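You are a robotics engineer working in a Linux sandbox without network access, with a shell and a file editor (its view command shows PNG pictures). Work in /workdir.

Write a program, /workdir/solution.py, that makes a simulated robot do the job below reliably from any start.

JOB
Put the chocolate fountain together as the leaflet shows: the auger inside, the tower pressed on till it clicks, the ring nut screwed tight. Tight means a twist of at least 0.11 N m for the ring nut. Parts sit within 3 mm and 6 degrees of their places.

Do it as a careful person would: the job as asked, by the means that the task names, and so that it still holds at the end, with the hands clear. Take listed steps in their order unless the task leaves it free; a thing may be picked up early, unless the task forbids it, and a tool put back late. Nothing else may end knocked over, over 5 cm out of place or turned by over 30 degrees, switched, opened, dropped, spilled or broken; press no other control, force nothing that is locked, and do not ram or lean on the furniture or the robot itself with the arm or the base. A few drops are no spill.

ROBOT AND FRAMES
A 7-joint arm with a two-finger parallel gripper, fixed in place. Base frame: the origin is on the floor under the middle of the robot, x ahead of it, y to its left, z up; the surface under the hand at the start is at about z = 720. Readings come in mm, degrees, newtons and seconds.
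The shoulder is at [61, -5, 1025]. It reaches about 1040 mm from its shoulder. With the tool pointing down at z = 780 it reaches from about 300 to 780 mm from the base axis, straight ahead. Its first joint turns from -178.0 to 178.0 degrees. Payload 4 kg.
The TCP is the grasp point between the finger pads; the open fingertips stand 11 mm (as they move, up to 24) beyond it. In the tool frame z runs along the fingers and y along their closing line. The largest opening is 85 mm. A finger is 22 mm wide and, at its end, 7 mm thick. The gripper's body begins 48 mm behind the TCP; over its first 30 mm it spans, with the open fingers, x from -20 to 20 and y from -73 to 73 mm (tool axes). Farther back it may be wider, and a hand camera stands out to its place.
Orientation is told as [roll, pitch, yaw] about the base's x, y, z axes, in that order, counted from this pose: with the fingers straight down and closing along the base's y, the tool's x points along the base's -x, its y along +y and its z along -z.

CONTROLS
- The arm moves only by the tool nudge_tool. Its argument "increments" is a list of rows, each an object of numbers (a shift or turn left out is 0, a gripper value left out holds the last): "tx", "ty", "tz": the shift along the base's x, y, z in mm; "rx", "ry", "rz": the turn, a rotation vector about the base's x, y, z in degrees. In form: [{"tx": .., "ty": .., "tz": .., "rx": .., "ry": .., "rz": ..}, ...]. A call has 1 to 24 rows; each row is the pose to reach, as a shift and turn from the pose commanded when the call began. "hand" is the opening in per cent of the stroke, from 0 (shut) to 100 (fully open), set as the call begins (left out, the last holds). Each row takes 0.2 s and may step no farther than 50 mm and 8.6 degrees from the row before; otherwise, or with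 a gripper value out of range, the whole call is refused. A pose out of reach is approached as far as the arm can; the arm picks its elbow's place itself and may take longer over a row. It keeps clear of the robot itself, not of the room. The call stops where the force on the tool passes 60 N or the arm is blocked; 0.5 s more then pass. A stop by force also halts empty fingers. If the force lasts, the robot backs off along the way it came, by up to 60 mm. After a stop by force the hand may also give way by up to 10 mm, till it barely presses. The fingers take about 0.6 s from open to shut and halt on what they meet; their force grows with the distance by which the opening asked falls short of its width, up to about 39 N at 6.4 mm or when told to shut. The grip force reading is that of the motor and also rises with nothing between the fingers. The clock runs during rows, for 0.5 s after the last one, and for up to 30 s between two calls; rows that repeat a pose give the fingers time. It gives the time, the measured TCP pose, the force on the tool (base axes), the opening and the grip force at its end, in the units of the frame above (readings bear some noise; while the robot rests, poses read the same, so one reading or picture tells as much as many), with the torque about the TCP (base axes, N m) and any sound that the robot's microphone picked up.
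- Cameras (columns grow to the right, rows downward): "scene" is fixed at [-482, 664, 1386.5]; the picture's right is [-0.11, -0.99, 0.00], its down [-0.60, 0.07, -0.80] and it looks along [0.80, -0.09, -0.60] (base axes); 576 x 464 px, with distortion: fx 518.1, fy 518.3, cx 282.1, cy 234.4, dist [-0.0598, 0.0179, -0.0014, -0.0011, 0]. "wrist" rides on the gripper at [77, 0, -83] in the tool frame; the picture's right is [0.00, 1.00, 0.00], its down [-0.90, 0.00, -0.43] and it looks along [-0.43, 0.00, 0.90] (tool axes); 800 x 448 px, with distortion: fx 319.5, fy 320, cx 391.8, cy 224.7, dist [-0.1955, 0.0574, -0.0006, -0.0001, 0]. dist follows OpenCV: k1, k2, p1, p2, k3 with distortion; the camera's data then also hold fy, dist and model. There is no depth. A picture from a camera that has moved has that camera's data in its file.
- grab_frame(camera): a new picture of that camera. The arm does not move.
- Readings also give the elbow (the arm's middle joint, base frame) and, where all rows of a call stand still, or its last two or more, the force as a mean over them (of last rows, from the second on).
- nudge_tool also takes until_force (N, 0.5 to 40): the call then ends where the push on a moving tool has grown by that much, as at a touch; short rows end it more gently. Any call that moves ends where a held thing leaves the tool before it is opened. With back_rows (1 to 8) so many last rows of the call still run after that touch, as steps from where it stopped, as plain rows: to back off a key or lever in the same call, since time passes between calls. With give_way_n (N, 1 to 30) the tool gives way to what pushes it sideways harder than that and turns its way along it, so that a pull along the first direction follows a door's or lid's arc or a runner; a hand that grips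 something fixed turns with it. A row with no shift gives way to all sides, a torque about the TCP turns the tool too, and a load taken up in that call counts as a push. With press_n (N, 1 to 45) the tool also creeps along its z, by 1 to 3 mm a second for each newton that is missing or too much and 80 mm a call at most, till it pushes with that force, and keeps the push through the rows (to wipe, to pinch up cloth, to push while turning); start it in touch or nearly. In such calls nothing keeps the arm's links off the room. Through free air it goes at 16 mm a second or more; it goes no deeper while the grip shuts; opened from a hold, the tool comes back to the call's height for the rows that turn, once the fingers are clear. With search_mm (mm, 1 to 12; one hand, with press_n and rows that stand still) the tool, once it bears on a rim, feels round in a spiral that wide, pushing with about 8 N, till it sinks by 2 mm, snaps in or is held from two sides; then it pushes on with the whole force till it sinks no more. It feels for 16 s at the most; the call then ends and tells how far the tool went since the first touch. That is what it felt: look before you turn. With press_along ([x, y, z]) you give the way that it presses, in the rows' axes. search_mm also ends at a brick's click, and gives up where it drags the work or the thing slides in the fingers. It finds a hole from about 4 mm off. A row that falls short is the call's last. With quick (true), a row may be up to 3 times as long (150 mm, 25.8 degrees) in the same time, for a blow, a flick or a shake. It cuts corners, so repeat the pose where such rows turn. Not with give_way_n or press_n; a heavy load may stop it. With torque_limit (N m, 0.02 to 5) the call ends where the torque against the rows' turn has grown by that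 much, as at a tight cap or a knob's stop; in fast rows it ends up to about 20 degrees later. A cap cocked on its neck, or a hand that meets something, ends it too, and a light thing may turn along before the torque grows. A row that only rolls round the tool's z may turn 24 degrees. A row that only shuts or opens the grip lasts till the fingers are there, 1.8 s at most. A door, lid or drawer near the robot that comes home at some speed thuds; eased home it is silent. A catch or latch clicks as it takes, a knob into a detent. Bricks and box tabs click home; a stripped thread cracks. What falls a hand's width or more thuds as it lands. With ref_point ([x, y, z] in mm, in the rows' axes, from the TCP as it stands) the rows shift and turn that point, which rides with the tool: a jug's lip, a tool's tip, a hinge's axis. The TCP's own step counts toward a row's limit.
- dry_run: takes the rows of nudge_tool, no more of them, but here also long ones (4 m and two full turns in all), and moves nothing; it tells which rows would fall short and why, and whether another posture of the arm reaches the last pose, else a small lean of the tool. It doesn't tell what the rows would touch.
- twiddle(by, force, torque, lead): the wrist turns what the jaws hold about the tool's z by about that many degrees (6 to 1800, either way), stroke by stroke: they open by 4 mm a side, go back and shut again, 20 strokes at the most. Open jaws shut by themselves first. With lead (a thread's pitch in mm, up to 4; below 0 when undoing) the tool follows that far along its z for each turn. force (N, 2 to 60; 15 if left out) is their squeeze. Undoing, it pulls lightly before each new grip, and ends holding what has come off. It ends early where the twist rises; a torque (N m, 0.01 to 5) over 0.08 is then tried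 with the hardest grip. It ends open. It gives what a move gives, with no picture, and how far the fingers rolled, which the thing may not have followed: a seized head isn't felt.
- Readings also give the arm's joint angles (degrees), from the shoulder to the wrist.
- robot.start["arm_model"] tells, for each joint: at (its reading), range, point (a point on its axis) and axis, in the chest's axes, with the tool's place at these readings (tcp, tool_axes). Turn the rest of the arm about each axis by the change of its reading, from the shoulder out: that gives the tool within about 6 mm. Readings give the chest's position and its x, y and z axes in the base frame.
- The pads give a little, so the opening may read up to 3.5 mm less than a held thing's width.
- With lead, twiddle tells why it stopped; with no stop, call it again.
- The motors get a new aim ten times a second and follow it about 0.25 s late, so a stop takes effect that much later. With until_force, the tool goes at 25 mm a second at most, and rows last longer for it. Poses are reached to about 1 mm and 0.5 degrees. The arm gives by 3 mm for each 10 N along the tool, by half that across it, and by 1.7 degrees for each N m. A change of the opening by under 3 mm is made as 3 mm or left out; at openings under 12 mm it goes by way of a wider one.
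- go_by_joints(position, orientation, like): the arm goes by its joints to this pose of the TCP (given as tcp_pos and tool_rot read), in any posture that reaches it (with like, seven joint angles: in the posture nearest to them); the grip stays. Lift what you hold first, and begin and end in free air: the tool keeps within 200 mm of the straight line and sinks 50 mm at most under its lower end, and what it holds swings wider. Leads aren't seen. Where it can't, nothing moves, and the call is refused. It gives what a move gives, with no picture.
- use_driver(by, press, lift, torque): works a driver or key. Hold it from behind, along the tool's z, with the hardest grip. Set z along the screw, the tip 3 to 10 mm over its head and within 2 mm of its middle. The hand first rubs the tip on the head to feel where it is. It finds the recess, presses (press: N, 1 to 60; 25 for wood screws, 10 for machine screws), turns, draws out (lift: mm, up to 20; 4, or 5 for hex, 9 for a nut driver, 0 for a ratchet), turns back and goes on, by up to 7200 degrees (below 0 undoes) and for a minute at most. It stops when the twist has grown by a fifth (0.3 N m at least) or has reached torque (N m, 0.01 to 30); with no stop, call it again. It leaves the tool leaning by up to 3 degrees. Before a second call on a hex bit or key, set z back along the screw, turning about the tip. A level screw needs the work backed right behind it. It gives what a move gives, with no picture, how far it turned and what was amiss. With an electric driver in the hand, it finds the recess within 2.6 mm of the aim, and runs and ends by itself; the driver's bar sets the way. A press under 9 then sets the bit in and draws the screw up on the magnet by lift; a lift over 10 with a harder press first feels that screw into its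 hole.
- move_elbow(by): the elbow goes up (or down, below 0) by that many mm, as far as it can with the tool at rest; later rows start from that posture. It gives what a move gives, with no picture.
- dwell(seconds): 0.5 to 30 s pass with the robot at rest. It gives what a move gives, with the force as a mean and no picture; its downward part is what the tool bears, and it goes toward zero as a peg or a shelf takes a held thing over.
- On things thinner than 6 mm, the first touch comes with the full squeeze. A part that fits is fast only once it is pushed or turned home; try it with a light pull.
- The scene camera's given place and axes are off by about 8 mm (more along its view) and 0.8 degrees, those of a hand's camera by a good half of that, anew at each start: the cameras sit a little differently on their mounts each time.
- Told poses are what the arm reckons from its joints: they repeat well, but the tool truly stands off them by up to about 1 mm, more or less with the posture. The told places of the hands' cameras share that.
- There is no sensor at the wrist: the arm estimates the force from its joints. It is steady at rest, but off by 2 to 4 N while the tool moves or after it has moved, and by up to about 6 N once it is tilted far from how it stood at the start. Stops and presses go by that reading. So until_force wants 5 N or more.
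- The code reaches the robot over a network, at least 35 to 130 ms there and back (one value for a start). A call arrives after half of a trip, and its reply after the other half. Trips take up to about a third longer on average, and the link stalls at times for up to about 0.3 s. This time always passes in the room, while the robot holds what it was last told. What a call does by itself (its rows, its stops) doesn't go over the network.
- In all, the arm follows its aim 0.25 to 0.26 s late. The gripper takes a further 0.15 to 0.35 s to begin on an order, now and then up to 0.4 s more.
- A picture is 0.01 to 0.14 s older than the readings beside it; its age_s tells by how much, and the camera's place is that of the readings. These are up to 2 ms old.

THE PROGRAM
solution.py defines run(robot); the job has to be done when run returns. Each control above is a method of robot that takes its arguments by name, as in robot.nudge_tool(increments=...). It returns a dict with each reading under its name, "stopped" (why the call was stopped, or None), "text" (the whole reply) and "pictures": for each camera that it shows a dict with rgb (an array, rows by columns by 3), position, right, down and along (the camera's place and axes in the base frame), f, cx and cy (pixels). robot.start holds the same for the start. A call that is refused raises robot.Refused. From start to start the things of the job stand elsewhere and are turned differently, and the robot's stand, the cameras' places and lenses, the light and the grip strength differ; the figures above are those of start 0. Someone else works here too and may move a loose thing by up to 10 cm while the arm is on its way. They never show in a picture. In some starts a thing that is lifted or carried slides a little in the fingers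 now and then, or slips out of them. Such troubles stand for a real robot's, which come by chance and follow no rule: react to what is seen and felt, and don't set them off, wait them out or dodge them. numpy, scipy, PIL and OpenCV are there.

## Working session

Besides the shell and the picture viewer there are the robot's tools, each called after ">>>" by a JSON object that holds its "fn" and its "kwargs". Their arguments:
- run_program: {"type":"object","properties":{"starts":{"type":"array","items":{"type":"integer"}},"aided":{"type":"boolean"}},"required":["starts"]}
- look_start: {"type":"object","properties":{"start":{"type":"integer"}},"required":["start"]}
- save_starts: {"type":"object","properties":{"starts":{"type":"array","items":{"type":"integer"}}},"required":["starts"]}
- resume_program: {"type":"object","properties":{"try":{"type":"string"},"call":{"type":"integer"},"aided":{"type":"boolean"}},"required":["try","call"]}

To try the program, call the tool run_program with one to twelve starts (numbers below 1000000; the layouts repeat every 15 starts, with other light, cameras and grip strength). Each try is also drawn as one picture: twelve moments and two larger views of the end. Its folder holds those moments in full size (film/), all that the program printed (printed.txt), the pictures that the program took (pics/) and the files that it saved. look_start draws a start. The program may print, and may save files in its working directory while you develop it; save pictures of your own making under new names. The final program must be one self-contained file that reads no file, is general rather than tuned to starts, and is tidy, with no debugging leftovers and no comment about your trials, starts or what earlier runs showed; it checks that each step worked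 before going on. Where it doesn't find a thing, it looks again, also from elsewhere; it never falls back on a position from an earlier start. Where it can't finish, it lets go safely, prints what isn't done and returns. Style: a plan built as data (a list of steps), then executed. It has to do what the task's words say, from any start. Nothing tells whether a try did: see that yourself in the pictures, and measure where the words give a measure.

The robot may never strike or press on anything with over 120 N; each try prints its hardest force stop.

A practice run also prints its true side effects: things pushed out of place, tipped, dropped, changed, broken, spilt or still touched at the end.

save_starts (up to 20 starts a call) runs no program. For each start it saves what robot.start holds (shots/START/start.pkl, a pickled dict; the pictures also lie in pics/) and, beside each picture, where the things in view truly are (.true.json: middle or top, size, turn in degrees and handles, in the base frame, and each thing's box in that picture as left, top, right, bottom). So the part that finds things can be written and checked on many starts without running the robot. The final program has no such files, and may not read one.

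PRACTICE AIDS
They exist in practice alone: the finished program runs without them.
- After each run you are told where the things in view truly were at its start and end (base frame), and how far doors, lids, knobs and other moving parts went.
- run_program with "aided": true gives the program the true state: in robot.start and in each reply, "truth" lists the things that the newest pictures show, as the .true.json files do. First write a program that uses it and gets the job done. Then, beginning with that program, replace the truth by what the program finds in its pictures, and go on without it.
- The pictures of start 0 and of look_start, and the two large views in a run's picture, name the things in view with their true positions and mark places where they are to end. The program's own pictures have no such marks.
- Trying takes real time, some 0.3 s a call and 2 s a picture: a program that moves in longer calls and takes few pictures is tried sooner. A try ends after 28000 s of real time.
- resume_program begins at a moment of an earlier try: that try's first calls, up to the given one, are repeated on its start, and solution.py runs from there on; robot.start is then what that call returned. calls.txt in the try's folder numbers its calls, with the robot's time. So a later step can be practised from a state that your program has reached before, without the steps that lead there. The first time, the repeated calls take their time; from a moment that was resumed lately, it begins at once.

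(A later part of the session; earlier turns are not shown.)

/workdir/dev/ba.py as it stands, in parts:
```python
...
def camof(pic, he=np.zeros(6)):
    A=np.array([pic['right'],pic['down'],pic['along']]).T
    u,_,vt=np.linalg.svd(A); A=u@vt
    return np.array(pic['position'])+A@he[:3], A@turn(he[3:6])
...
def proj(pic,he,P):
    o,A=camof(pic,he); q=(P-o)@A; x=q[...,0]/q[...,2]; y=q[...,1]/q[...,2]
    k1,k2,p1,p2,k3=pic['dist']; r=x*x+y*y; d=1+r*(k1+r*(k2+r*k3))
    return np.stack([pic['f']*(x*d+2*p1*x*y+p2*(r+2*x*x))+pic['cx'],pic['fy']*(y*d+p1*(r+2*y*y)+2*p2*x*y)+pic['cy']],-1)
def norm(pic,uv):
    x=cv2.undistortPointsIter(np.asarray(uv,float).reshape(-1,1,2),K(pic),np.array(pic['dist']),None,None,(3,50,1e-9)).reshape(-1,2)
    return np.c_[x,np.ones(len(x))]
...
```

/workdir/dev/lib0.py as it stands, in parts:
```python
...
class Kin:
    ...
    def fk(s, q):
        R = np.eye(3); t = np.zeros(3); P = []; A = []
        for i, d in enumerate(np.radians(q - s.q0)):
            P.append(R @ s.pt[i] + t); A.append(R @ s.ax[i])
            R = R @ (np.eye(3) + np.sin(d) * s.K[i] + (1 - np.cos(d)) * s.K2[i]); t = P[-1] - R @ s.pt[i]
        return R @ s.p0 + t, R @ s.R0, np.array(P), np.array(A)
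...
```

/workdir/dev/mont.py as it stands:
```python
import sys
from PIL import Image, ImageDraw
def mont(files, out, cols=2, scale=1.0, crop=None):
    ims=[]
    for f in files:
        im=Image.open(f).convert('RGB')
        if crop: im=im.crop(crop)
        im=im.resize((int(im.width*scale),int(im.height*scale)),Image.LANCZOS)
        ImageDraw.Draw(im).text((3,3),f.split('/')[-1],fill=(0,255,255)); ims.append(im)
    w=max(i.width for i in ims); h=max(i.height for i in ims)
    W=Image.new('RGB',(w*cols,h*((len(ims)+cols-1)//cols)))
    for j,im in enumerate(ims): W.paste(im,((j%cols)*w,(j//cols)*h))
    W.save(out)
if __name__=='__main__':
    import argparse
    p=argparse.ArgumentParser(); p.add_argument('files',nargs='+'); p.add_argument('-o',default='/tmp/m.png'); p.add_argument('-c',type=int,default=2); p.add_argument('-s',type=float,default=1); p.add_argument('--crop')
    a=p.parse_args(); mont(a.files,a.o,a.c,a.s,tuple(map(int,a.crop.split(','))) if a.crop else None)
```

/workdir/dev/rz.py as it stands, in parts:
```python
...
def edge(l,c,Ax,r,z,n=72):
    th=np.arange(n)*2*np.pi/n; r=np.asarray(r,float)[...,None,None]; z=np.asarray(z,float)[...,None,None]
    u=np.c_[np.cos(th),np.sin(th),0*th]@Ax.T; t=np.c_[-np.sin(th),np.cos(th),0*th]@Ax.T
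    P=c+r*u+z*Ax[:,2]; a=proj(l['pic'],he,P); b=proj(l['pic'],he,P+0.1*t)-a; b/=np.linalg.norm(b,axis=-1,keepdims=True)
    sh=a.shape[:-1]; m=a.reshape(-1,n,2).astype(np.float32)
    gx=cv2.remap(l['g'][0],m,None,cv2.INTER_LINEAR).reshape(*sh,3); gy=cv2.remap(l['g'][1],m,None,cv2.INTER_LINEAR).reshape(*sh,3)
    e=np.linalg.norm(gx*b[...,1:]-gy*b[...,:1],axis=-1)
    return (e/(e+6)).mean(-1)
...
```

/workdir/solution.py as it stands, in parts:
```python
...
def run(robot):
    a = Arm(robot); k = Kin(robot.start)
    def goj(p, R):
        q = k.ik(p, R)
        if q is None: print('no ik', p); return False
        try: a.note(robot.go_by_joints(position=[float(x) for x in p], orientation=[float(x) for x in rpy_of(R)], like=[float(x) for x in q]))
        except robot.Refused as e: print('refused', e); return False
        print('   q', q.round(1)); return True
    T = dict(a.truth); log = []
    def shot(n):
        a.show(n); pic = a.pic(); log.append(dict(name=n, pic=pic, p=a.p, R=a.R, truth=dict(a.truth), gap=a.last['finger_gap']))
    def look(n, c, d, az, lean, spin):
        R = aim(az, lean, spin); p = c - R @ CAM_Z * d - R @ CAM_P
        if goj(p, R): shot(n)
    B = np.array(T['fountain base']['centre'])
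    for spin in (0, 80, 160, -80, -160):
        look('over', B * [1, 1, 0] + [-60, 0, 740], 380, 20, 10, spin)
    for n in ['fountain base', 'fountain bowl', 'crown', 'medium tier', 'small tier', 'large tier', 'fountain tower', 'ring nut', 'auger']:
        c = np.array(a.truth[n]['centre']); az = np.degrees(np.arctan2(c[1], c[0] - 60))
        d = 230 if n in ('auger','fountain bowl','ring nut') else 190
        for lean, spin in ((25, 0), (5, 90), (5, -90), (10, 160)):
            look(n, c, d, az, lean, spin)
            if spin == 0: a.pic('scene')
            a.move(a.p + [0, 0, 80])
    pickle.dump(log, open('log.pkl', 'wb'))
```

View /tmp/m.png

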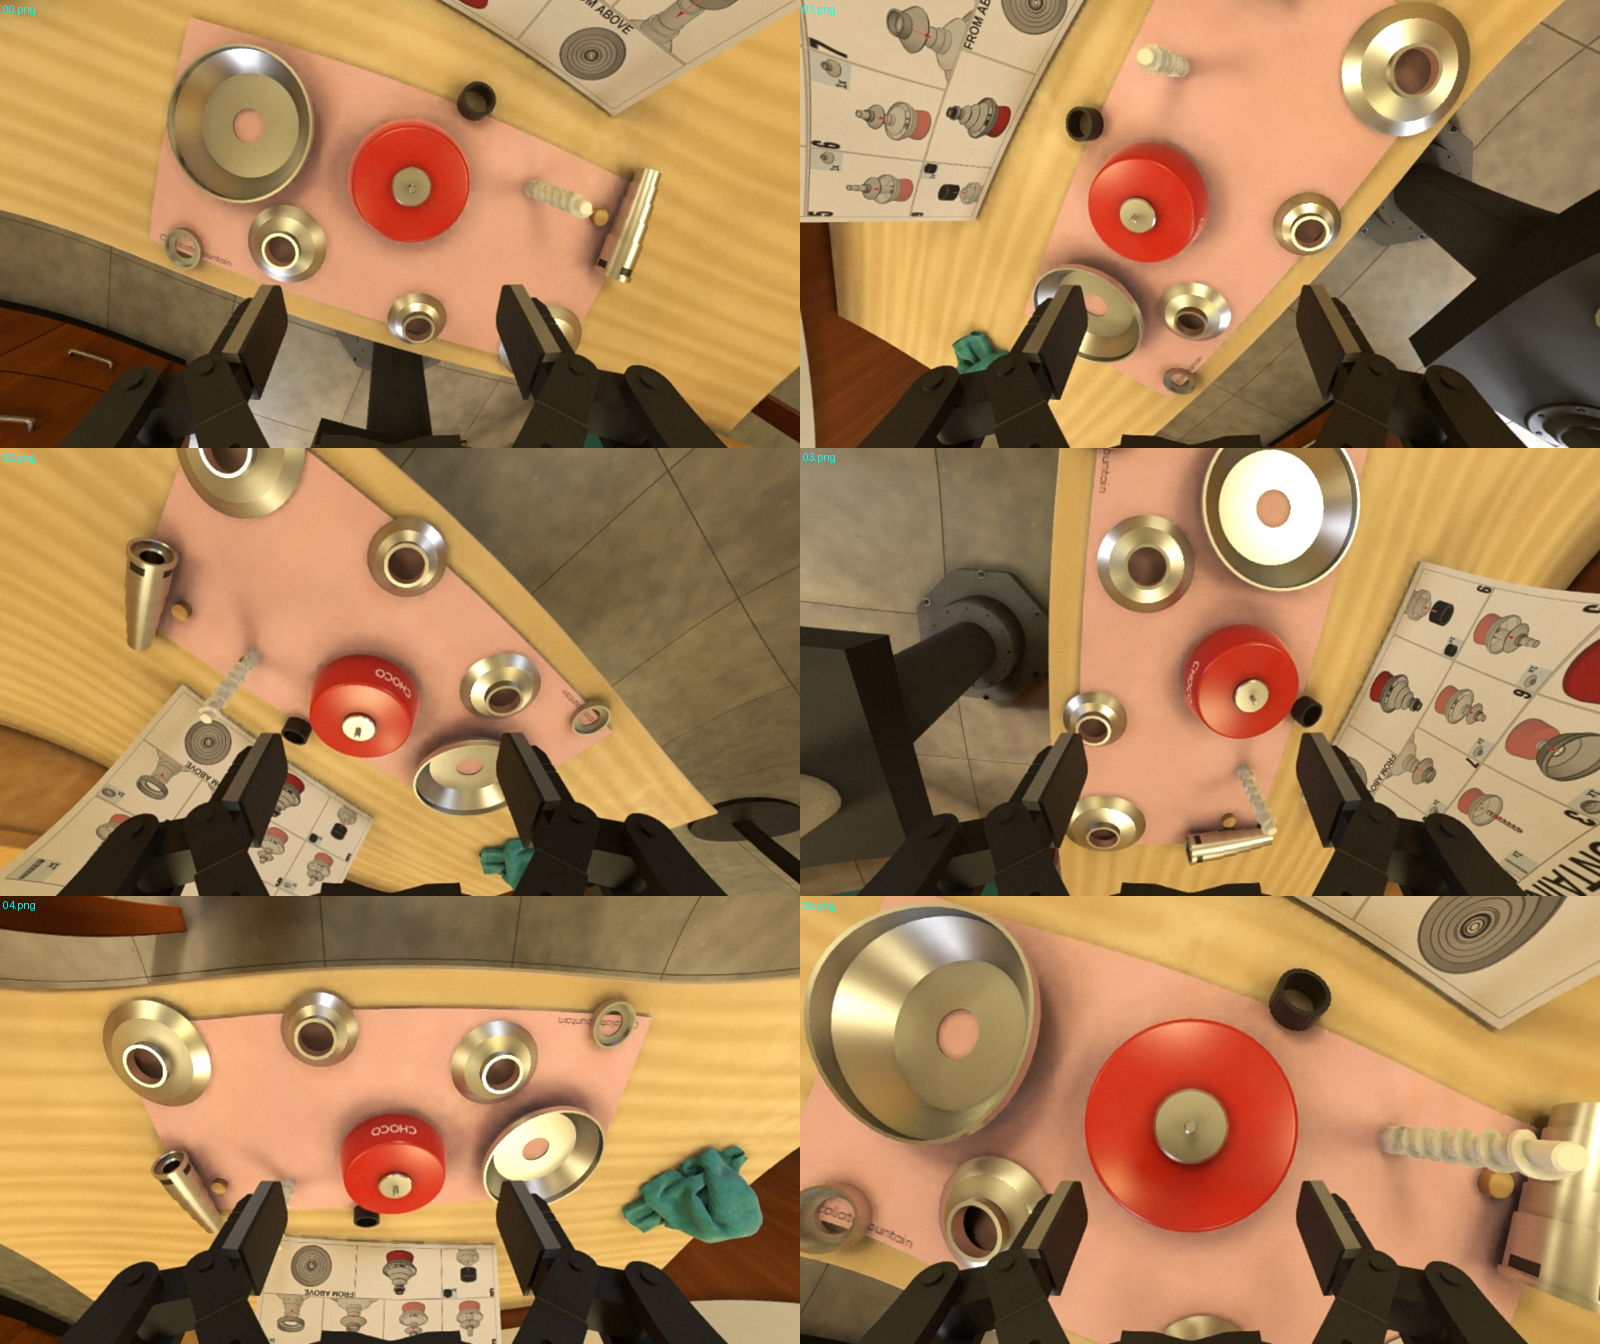

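```bash
cd /workdir/dev; sed -i 's/m=a.reshape(-1,n,2)/m=a.reshape(sh[0],-1,2)/' rz.py; python3 rz.py
```

```text
fountain base [625.0, 220.0, 763.0] [624.65 220.7  726.  ]
    [(20.25, 58.5, 0.84), (62.5, 50.0, 0.75), (2.5, 58.5, 0.66), (2.75, 72.5, 0.58), (2.75, 14.5, 0.56), (3.0, 7.0, 0.48), (5.25, 22.0, 0.48), (3.25, 23.5, 0.45), (72.0, 21.5, 0.45), (70.75, 25.0, 0.44), (72.0, 14.5, 0.43), (74.75, 14.0, 0.42)]
fountain bowl [625.0, 425.0, 745.0] [625.03 425.56 726.  ]
    [(85.0, 38.0, 0.83), (63.25, 2.5, 0.77), (85.0, 28.0, 0.73), (88.25, 37.5, 0.72), (21.25, 3.0, 0.7), (87.5, 34.0, 0.7), (87.0, 24.5, 0.67), (90.75, 21.5, 0.63), (18.75, 7.5, 0.54), (79.75, 43.0, 0.51), (2.0, 39.5, 0.34), (3.5, 35.5, 0.33)]
crown [440.0, 479.0, 731.0] [439.95 479.31 726.  ]
    [(16.0, 3.5, 0.79), (2.5, 0.0, 0.71), (28.5, 10.5, 0.67), (27.5, -2.0, 0.63), (25.5, 10.5, 0.63), (26.5, 1.5, 0.62), (26.75, 6.5, 0.61), (29.5, 4.0, 0.6), (15.25, 14.0, 0.57), (4.0, 15.5, 0.53), (30.25, -4.0, 0.52), (11.75, 1.5, 0.51)]
medium tier [495.0, 340.0, 739.0] [495.14 340.71 726.  ]
    [(19.75, 27.0, 0.84), (23.5, 27.0, 0.75), (21.25, 10.5, 0.74), (19.5, 14.0, 0.71), (53.0, 2.0, 0.69), (24.5, 19.5, 0.67), (39.75, 11.0, 0.63), (22.0, 31.0, 0.58), (26.25, 3.0, 0.45), (42.0, 0.0, 0.41), (37.0, 24.5, 0.4), (9.5, 0.5, 0.38)]
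small tier [451.0, 143.0, 739.0] [451.04 143.78 726.  ]
    [(17.75, 27.0, 0.85), (21.5, 27.0, 0.76), (19.0, 10.5, 0.74), (17.5, 14.0, 0.73), (41.25, 1.5, 0.72), (22.5, 19.5, 0.69), (30.75, 11.0, 0.62), (20.25, 31.5, 0.58), (25.0, -1.5, 0.47), (4.25, -4.0, 0.4), (5.75, -3.5, 0.39), (14.5, 5.0, 0.37)]
large tier [468.0, -52.0, 739.0] [468.03 -51.32 726.  ]
    [(21.75, 27.0, 0.85), (21.5, 14.0, 0.71), (66.0, 2.0, 0.71), (25.5, 27.0, 0.71), (23.5, 10.0, 0.69), (49.5, 11.0, 0.69), (26.5, 19.5, 0.62), (25.0, 23.0, 0.59), (24.0, 30.5, 0.56), (28.25, 3.5, 0.43), (45.5, 27.5, 0.4), (11.0, -3.5, 0.39)]
```

```bash
cd /workdir/dev; cat > tw.py <<'EOF'
from rz import *
V=[l for l in L if l['name']=='fountain tower']
def frame(az,el):
    d=np.array([np.cos(az)*np.cos(el),np.sin(az)*np.cos(el),np.sin(el)]); return d
# (r,s) map of silhouettes
def silmap(l,c,d,rr,ss,side):
    o,A=camof(l['pic'],he); w=o-c; w=w-d*(w@d); D=np.linalg.norm(w); w/=D; v=np.cross(d,w)
    ca=(rr/D)[...,None]; P=c+ss[...,None]*d+rr[...,None]*(ca*w+side*np.sqrt(1-ca**2)*v)
    m=proj(l['pic'],he,P).astype(np.float32)
    return cv2.remap(l['pic']['rgb'],m,None,cv2.INTER_CUBIC)
c=np.array([677.,-75.3,748]); 
az=np.radians(float(sys.argv[1])); c=c+[float(x) for x in sys.argv[2].split(',')]; d=frame(az,np.radians(-4))
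ss,rr=np.meshgrid(np.arange(-80,80,.1),np.arange(-30,30,.1))
out=[]
for l in V[:3]:
    im=silmap(l,c,d,np.abs(rr),ss,np.sign(rr)[...,None]).copy()
    for s in range(-73,74,10): cv2.line(im,((s+80)*10,0),((s+80)*10,15),(0,0,255),1); cv2.putText(im,str(s+73),((s+80)*10+2,28),0,.4,(0,0,255))
    for r in (15,17,19,21,23,25):
        for sg in (-1,1):
            for x in range(0,1600,50): cv2.line(im,(x,300+sg*r*10),(x+6,300+sg*r*10),(0,0,255),1)
    out.append(im)
Image.fromarray(np.vstack(out)).save('/tmp/m.png')
EOF
python3 tw.py 3 0,0,0
```

```text
(no output)
```

View /tmp/m.png

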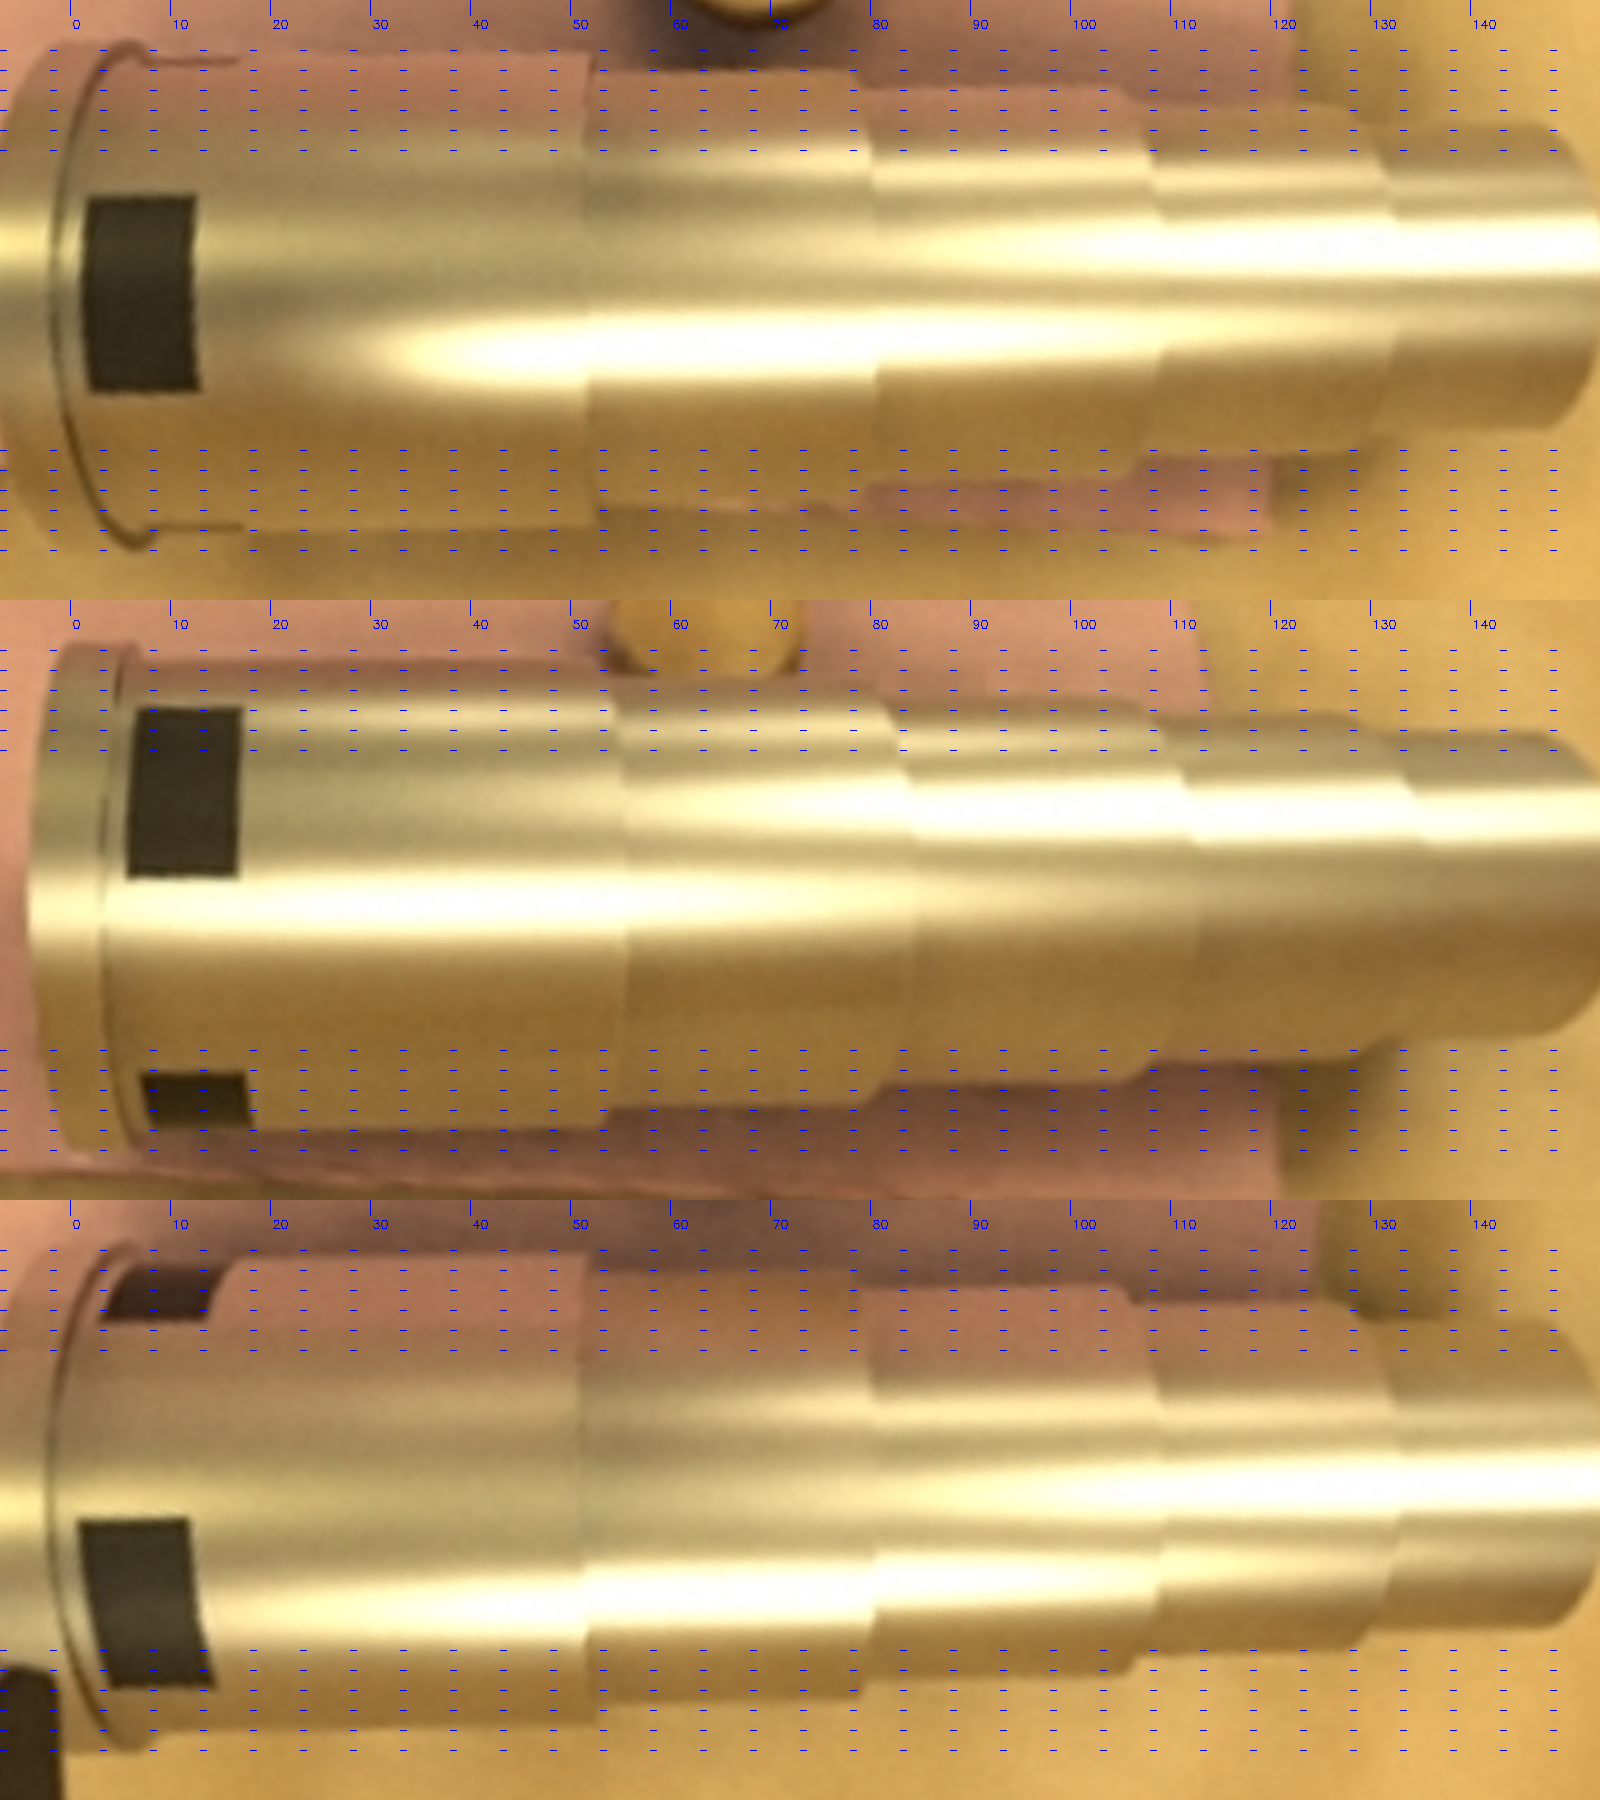

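```bash
cd /workdir; cat > dev/kin_test.py <<'EOF'
from lib0 import *
np.set_printoptions(suppress=True,precision=2)
for i in (0,1,5):
    s=pickle.load(open(f'/workdir/shots/{i}/start.pkl','rb')); k=Kin(s)
    p,R,P,A=k.fk(np.zeros(7)); print(p,R.tolist() and R,P,A,sep='\n')
EOF
cd dev; python3 kin_test.py | head -40; python3 mont.py ../runs/004_start1/pics/{018,035,084,114}_scene.png -c 2 -s 1.4
```

```text
[  60.05    1.4  2069.27]
[[-1. -0.  0.]
 [ 0. -1.  0.]
 [ 0.  0.  1.]]
[[  60.      0.09  896.4 ]
 [  59.97   -5.3  1024.8 ]
 [  59.96  -11.64 1235.14]
 [  59.99   -5.34 1445.56]
 [  60.02    1.06 1654.02]
 [  59.99    1.26 1759.87]
 [  59.98    1.45 1927.37]]
[[ 0.  0.  1.]
 [ 0.  1.  0.]
 [-0. -0. -1.]
 [ 0.  1. -0.]
 [ 0.  0. -1.]
 [ 0.  1. -0.]
 [-0.  0. -1.]]
[  60.05    1.56 2069.44]
[[-1.  0. -0.]
 [-0. -1.  0.]
 [-0.  0.  1.]]
[[  60.      0.1   896.4 ]
 [  60.02   -5.23 1024.8 ]
 [  59.97  -11.69 1235.2 ]
 [  59.97   -5.29 1445.56]
 [  59.99    1.16 1653.88]
 [  59.89    1.37 1759.84]
 [  59.86    1.48 1927.34]]
[[ 0.  0.  1.]
 [ 0.  1.  0.]
 [ 0. -0. -1.]
 [-0.  1. -0.]
 [ 0. -0. -1.]
 [-0.  1. -0.]
 [ 0. -0. -1.]]
[  60.1     1.42 2069.57]
[[-1. -0. -0.]
 [ 0. -1.  0.]
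 [-0.  0.  1.]]
```

View /tmp/m.png

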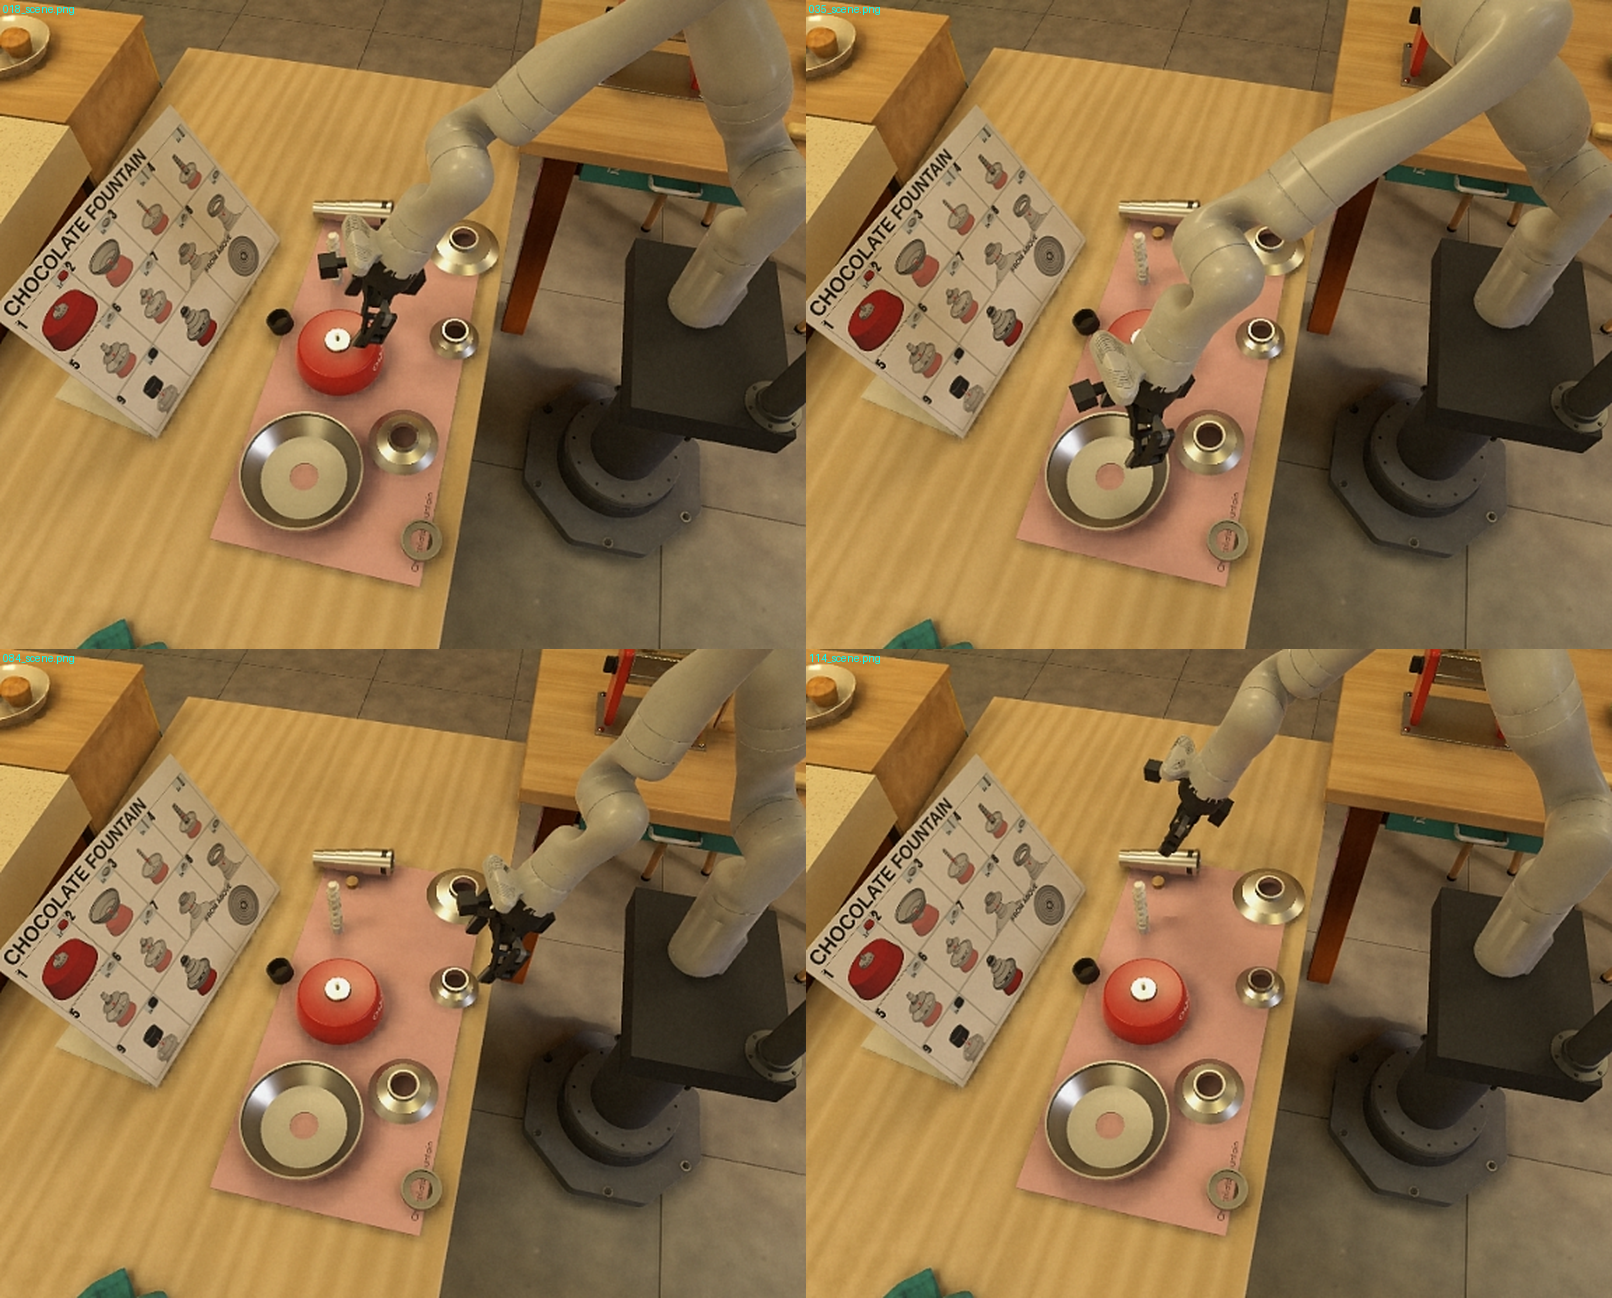

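```bash
cd /workdir; cat > dev/lib1.py <<'EOF'
import numpy as np, cv2, json, pickle
from scipy.spatial.transform import Rotation as Rot
np.set_printoptions(suppress=True,precision=2,linewidth=200)
R0 = np.diag([-1.0, 1.0, -1.0]); Z=np.array([0,0,1.])
def rot_of(rpy): return Rot.from_euler('xyz', rpy, degrees=True).as_matrix() @ R0
def rpy_of(R): return Rot.from_matrix(R @ R0.T).as_euler('xyz', degrees=True)
def turn(v): return Rot.from_rotvec(np.radians(np.asarray(v,float))).as_matrix()
def Rz(a): return turn([0,0,a])
def Ry(a): return turn([0,a,0])
def wrap(a): return (a+180)%360-180
SH=np.array([60,0,1024.9]); L1,L2,L3=420.8,314.3,309.5
def ik(p,R,sgn=1):
    w=p-L3*R[:,2]-SH; d=np.linalg.norm(w); c=(d*d-L1*L1-L2*L2)/(2*L1*L2)
    if c>1: return None
    q1=np.degrees(np.arctan2(w[1],w[0])); q4=np.arccos(c)
    q2=np.degrees(np.arctan2(np.hypot(w[0],w[1]),w[2])-np.arctan2(L2*np.sin(q4),L1+L2*c)); q4=np.degrees(q4)
    a,b,c=Rot.from_matrix((Rz(q1)@Ry(q2+q4)).T@R@Rz(180)).as_euler('ZYZ',degrees=True)
    if abs(a)>120: a,b,c=a+180,-b,c+180
    return np.array([q1,q2,0,q4,wrap(-a),b,wrap(-c)])
def aim(az, lean, spin=0):
    return turn([0,0,az]) @ turn([0,-lean,0]) @ np.diag([1.,-1,-1]) @ turn([0,0,spin])
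def tip(gap): return 11+0.93*(np.sqrt(57.15**2-(gap/2-4.9)**2)-43.04)
CAM_P = np.array([77., 0, -83]); CAM_Z = np.array([-0.4309, 0, 0.9024])
class Arm:
    def __init__(s, robot):
        s.r = robot; s.last = robot.start; s.truth = {}; s.log=[]
        s.note(robot.start)
    def note(s, rep):
        if 'tcp_pos' in rep: s.last = rep
        for t in rep.get('truth') or []: s.truth[t['name']] = t
        extra=[l for l in rep['text'].split('\n') if l.split(':')[0] not in ('time','tcp_pos','tool_rot','ft_force','torque','finger_gap','grip_force','joint angles','elbow','chest position','chest axes','taken',"joints allow a turn about the tool's z of")]
        if extra: print('     >>',extra)
        return rep
    @property
    def p(s): return np.array(s.last['tcp_pos'], float)
    @property
    def R(s): return rot_of(s.last['tool_rot'])
    @property
    def F(s): return np.array(s.last['ft_force'], float)
    def move(s, p=None, R=None, step=30, astep=6, hold=0, **kw):
        p = s.p if p is None else np.asarray(p, float); R = s.R if R is None else R
        while True:
            d = p - s.p; w = np.degrees(Rot.from_matrix(R @ s.R.T).as_rotvec())
            n = int(max(1, np.ceil(np.linalg.norm(d) / step), np.ceil(np.linalg.norm(w) / astep)))
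            rows = [dict(zip(('tx','ty','tz','rx','ry','rz'), map(float, np.r_[d, w] * min(i + 1,n) / n))) for i in range(min(n+hold, 24))]
            rep = s.note(s.r.nudge_tool(increments=rows, **kw))
            if n <= 24 or rep['stopped']: return rep
    def by(s,d,**kw): return s.move(s.p+np.array(d,float),**kw)
    def hand(s,gap,n=5): return s.note(s.r.nudge_tool(increments=[{}]*n,hand=float(gap/85*100)))
    def dwell(s,t=0.5): return s.note(s.r.dwell(seconds=t))
    def goj(s,p,R):
        q=ik(np.array(p,float),R)
        s.note(s.r.go_by_joints(position=[float(x) for x in p], orientation=[float(x) for x in rpy_of(R)], like=[float(x) for x in q]))
    def show(s, tag=''):
        l = s.last
        print(tag, 't', l['time'], l['tcp_pos'], l['tool_rot'], 'F', l['ft_force'], 'T', l['torque'], 'gap', l['finger_gap'], l['grip_force'], 'J', [round(x) for x in l['joint angles']], l['stopped'] or '')
    def pic(s, cam='wrist', name=''):
        pic=s.note(s.r.grab_frame(camera=cam))['pictures'][cam]
        s.log.append(dict(name=name,cam=cam,pic=pic,p=s.p,R=s.R,truth=dict(s.truth),gap=s.last['finger_gap'])); return pic
    def T(s,n):
        t=s.truth[n]; print('   truth',n,t['centre'],'yaw',t['yaw'],'tilt',t['tilt'],t['foot_top_z']); return np.array(t['centre'])
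    def save(s): pickle.dump(s.log,open('log.pkl','wb'))
EOF
cat dev/lib1.py > solution.py; cat >> solution.py <<'EOF'
def run(robot):
    a = Arm(robot); a.pic('scene')
    B=a.T('fountain base')
    p=np.array([B[0]-40,B[1]-100,800]); R=aim(0,0)
    a.goj(p+[0,0,150],R); a.show('goj')
    for i in range(3): a.dwell(); a.show('dwell')
    a.move(p,R); a.show('move')
    for i in range(3): a.dwell(); a.show('dwell')
    for d in ([.3,0,0],[.3,0,0],[.3,0,0],[0,.5,0],[0,.5,0],[0,-.5,0],[0,-.5,0],[-1,0,0],[-1,0,0],[0,0,1],[0,0,-1]):
        p0=a.p; a.by(d,hold=2); print(d,a.p-p0,a.last['tool_rot'],a.F)
    for g in (85,60,40,20,0):
        a.hand(g); a.show('hand'); a.pic(name='hand'); a.move([*p[:2],726+tip(g)+8],R,hold=2); a.show('pre')
        a.by([0,0,-14],step=1.5,until_force=6); a.show('touch'); a.dwell(); print('   tip',a.p[2]-726,tip(g),a.F)
        a.move(p,R)
    a.move(p+[0,0,120],R,hand=30/85*100)
    # bowl
    C=a.T('fountain bowl'); az=np.degrees(np.arctan2(C[1],C[0]-60))-40
    u=np.array([np.cos(np.radians(az)),np.sin(np.radians(az)),0])
    R=aim(az,25,90); tipp=np.array([C[0],C[1],726])-u*77.5+Z*18
    g=tipp-R[:,2]*tip(5)
    a.goj(g+[0,0,150],R); a.move(g-R[:,2]*50,R); a.pic(name='bowl pre'); a.move(g,R,step=10,until_force=8,hold=2); a.show('at bowl'); a.pic(name='bowl at')
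    a.hand(0); a.show('closed'); a.dwell(); a.show('dwell')
    a.by([0,0,40],step=8,hold=2); a.show('lift'); a.dwell(1); a.show('dwell'); a.pic(name='bowl held'); a.pic('scene'); C=a.T('fountain bowl')
    a.by([0,0,50],step=15); a.by([*(B-C)[:2],0],step=20,hold=2); a.pic(name='bowl over'); C=a.T('fountain bowl'); a.show()
    a.by([*(B-C)[:2],790+19-C[2]],step=8,hold=2); a.pic(name='bowl near'); C=a.T('fountain bowl'); a.show()
    a.by([0,0,-20],step=1.5,until_force=6); a.show('down');  a.pic(name='bowl down'); C=a.T('fountain bowl')
    a.hand(30); a.move(a.p-R[:,2]*50); a.pic(name='bowl free'); a.T('fountain bowl')
    a.save()
EOF
```

```text
(no output)
```

>>> {"fn": "run_program", "kwargs": {"starts": [1], "aided": true}}

```text
start 1: the program ran to its end; ended at 98 s after 72 calls; force stops 1, the hardest at 60 N; side effects: none; picture: runs/005_start1/film.png
truly, at the start (base frame, mm): crown middle [440.0, 479.0, 731.0], turned 151.0 degrees; fountain bowl middle [625.0, 425.0, 745.0], turned -90.0 degrees; auger middle [670.0, 70.0, 787.0], turned -90.0 degrees; large tier middle [468.0, -52.0, 739.0], turned -83.0 degrees; medium tier middle [495.0, 340.0, 739.0], turned -90.0 degrees; small tier middle [451.0, 143.0, 739.0], turned -25.0 degrees; fountain tower middle [677.0, -75.0, 748.0], turned 3.0 degrees; ring nut middle [738.0, 179.0, 735.0], turned -97.0 degrees; fountain base middle [625.0, 220.0, 763.0], turned -90.0 degrees; chocolate fountain kit board middle [580.0, 220.0, 730.0], turned -90.0 degrees
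truly, at the end (base frame, mm): crown middle [440.0, 479.0, 731.0], turned 151.0 degrees; fountain bowl middle [626.0, 221.0, 797.0], turned -89.0 degrees; auger middle [670.0, 70.0, 787.0], turned -90.0 degrees; large tier middle [468.0, -52.0, 739.0], turned -83.0 degrees; medium tier middle [495.0, 340.0, 739.0], turned -90.0 degrees; small tier middle [451.0, 143.0, 739.0], turned -25.0 degrees; fountain tower middle [677.0, -77.0, 748.0], turned -53.0 degrees; ring nut middle [738.0, 179.0, 735.0], turned -97.0 degrees; chocolate fountain kit board middle [580.0, 220.0, 730.0], turned -90.0 degrees; fountain base middle [625.0, 220.0, 763.0], turned -90.0 degrees; chocolate fountain leaflet middle [924.0, 194.0, 853.0], turned -99.0 degrees
0.03, -0.47, -0.22] gap 29.9 0.0 J [61, 55, 17, 82, 13, 30, -156] 
     >> ['mean force: [-2.7, 0.23, -0.11]', 'stops so far: 1, the hardest at 60 N']
closed t 80.1 [537.5, 429.3, 765.8] [-25.1, -0.1, 86.4] F [-2.6, 0.3, -0.2] T [-0.05, -0.64, -0.35] gap 6.8 31.6 J [61, 55, 18, 83, 13, 30, -156] 
     >> ['mean force: [-2.63, 0.13, -0.15]', 'stops so far: 1, the hardest at 60 N']
dwell t 81.2 [537.5, 429.3, 765.8] [-25.1, -0.1, 86.4] F [-2.7, 0.1, -0.1] T [-0.04, -0.65, -0.33] gap 6.8 30.8 J [61, 55, 18, 83, 13, 30, -156] 
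     >> ['mean force: [-1.28, 1.42, -5.19]', 'stops so far: 1, the hardest at 60 N']
lift t 83.2 [537.9, 428.9, 804.8] [-24.9, -0.1, 86.5] F [-1.2, 1.6, -5.5] T [-0.24, -0.2, -0.3] gap 6.8 31.0 J [61, 51, 17, 82, 12, 34, -154] 
     >> ['mean force: [-0.65, 1.45, -5.12]', 'stops so far: 1, the hardest at 60 N']
dwell t 84.7 [537.9, 428.9, 805.3] [-24.9, -0.1, 86.5] F [-0.6, 1.4, -5.1] T [-0.31, -0.19, -0.34] gap 6.8 31.0 J [61, 51, 17, 82, 12, 34, -154] 
   truth fountain bowl [627.0, 426.0, 783.0] yaw -89.0 tilt 1 [762.0, 805.0]
     >> ['stops so far: 1, the hardest at 60 N']
     >> ['mean force: [-1.55, 1.95, -3.6]', 'stops so far: 1, the hardest at 60 N']
   truth fountain bowl [624.0, 220.0, 833.0] yaw -89.0 tilt 1 [811.0, 855.0]
 t 89.4 [535.2, 223.2, 855.5] [-24.9, -0.1, 86.5] F [-1.6, 1.7, -3.1] T [-0.2, -0.2, -0.35] gap 6.8 30.8 J [46, 32, 17, 111, 16, 19, -141] 
     >> ['mean force: [-0.42, 0.71, -1.94]', 'stops so far: 1, the hardest at 60 N']
   truth fountain bowl [625.0, 220.0, 809.0] yaw -89.0 tilt 1 [787.0, 831.0]
 t 91.2 [536.0, 222.7, 831.2] [-24.9, -0.1, 86.5] F [-0.8, 0.8, -1.8] T [-0.06, 0.01, -0.28] gap 6.8 30.3 J [46, 35, 18, 112, 16, 15, -141] 
     >> ['stops so far: 1, the hardest at 60 N', "stopped in row 13: the force on the tool changed by as much as was asked; the commanded pose now lies on the row's line, as far along as the tool got"]
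down t 94.5 [536.6, 223.3, 817.0] [-25.4, -0.3, 86.6] F [-1.6, 0.9, 0.7] T [-0.02, -0.28, -0.47] gap 6.8 31.0 J [47, 37, 20, 113, 16, 12, -142] stopped in row 13: the force on the tool changed by as much as was asked; the commanded pose now lies on the row's line, as far along as the tool got
   truth fountain bowl [626.0, 221.0, 797.0] yaw -89.0 tilt 0 [778.0, 816.0]
     >> ['mean force: [-2.13, 1.2, 0.18]', 'stops so far: 1, the hardest at 60 N']
     >> ['stops so far: 1, the hardest at 60 N']
   truth fountain bowl [626.0, 221.0, 797.0] yaw -89.0 tilt 0 [778.0, 816.0]
```

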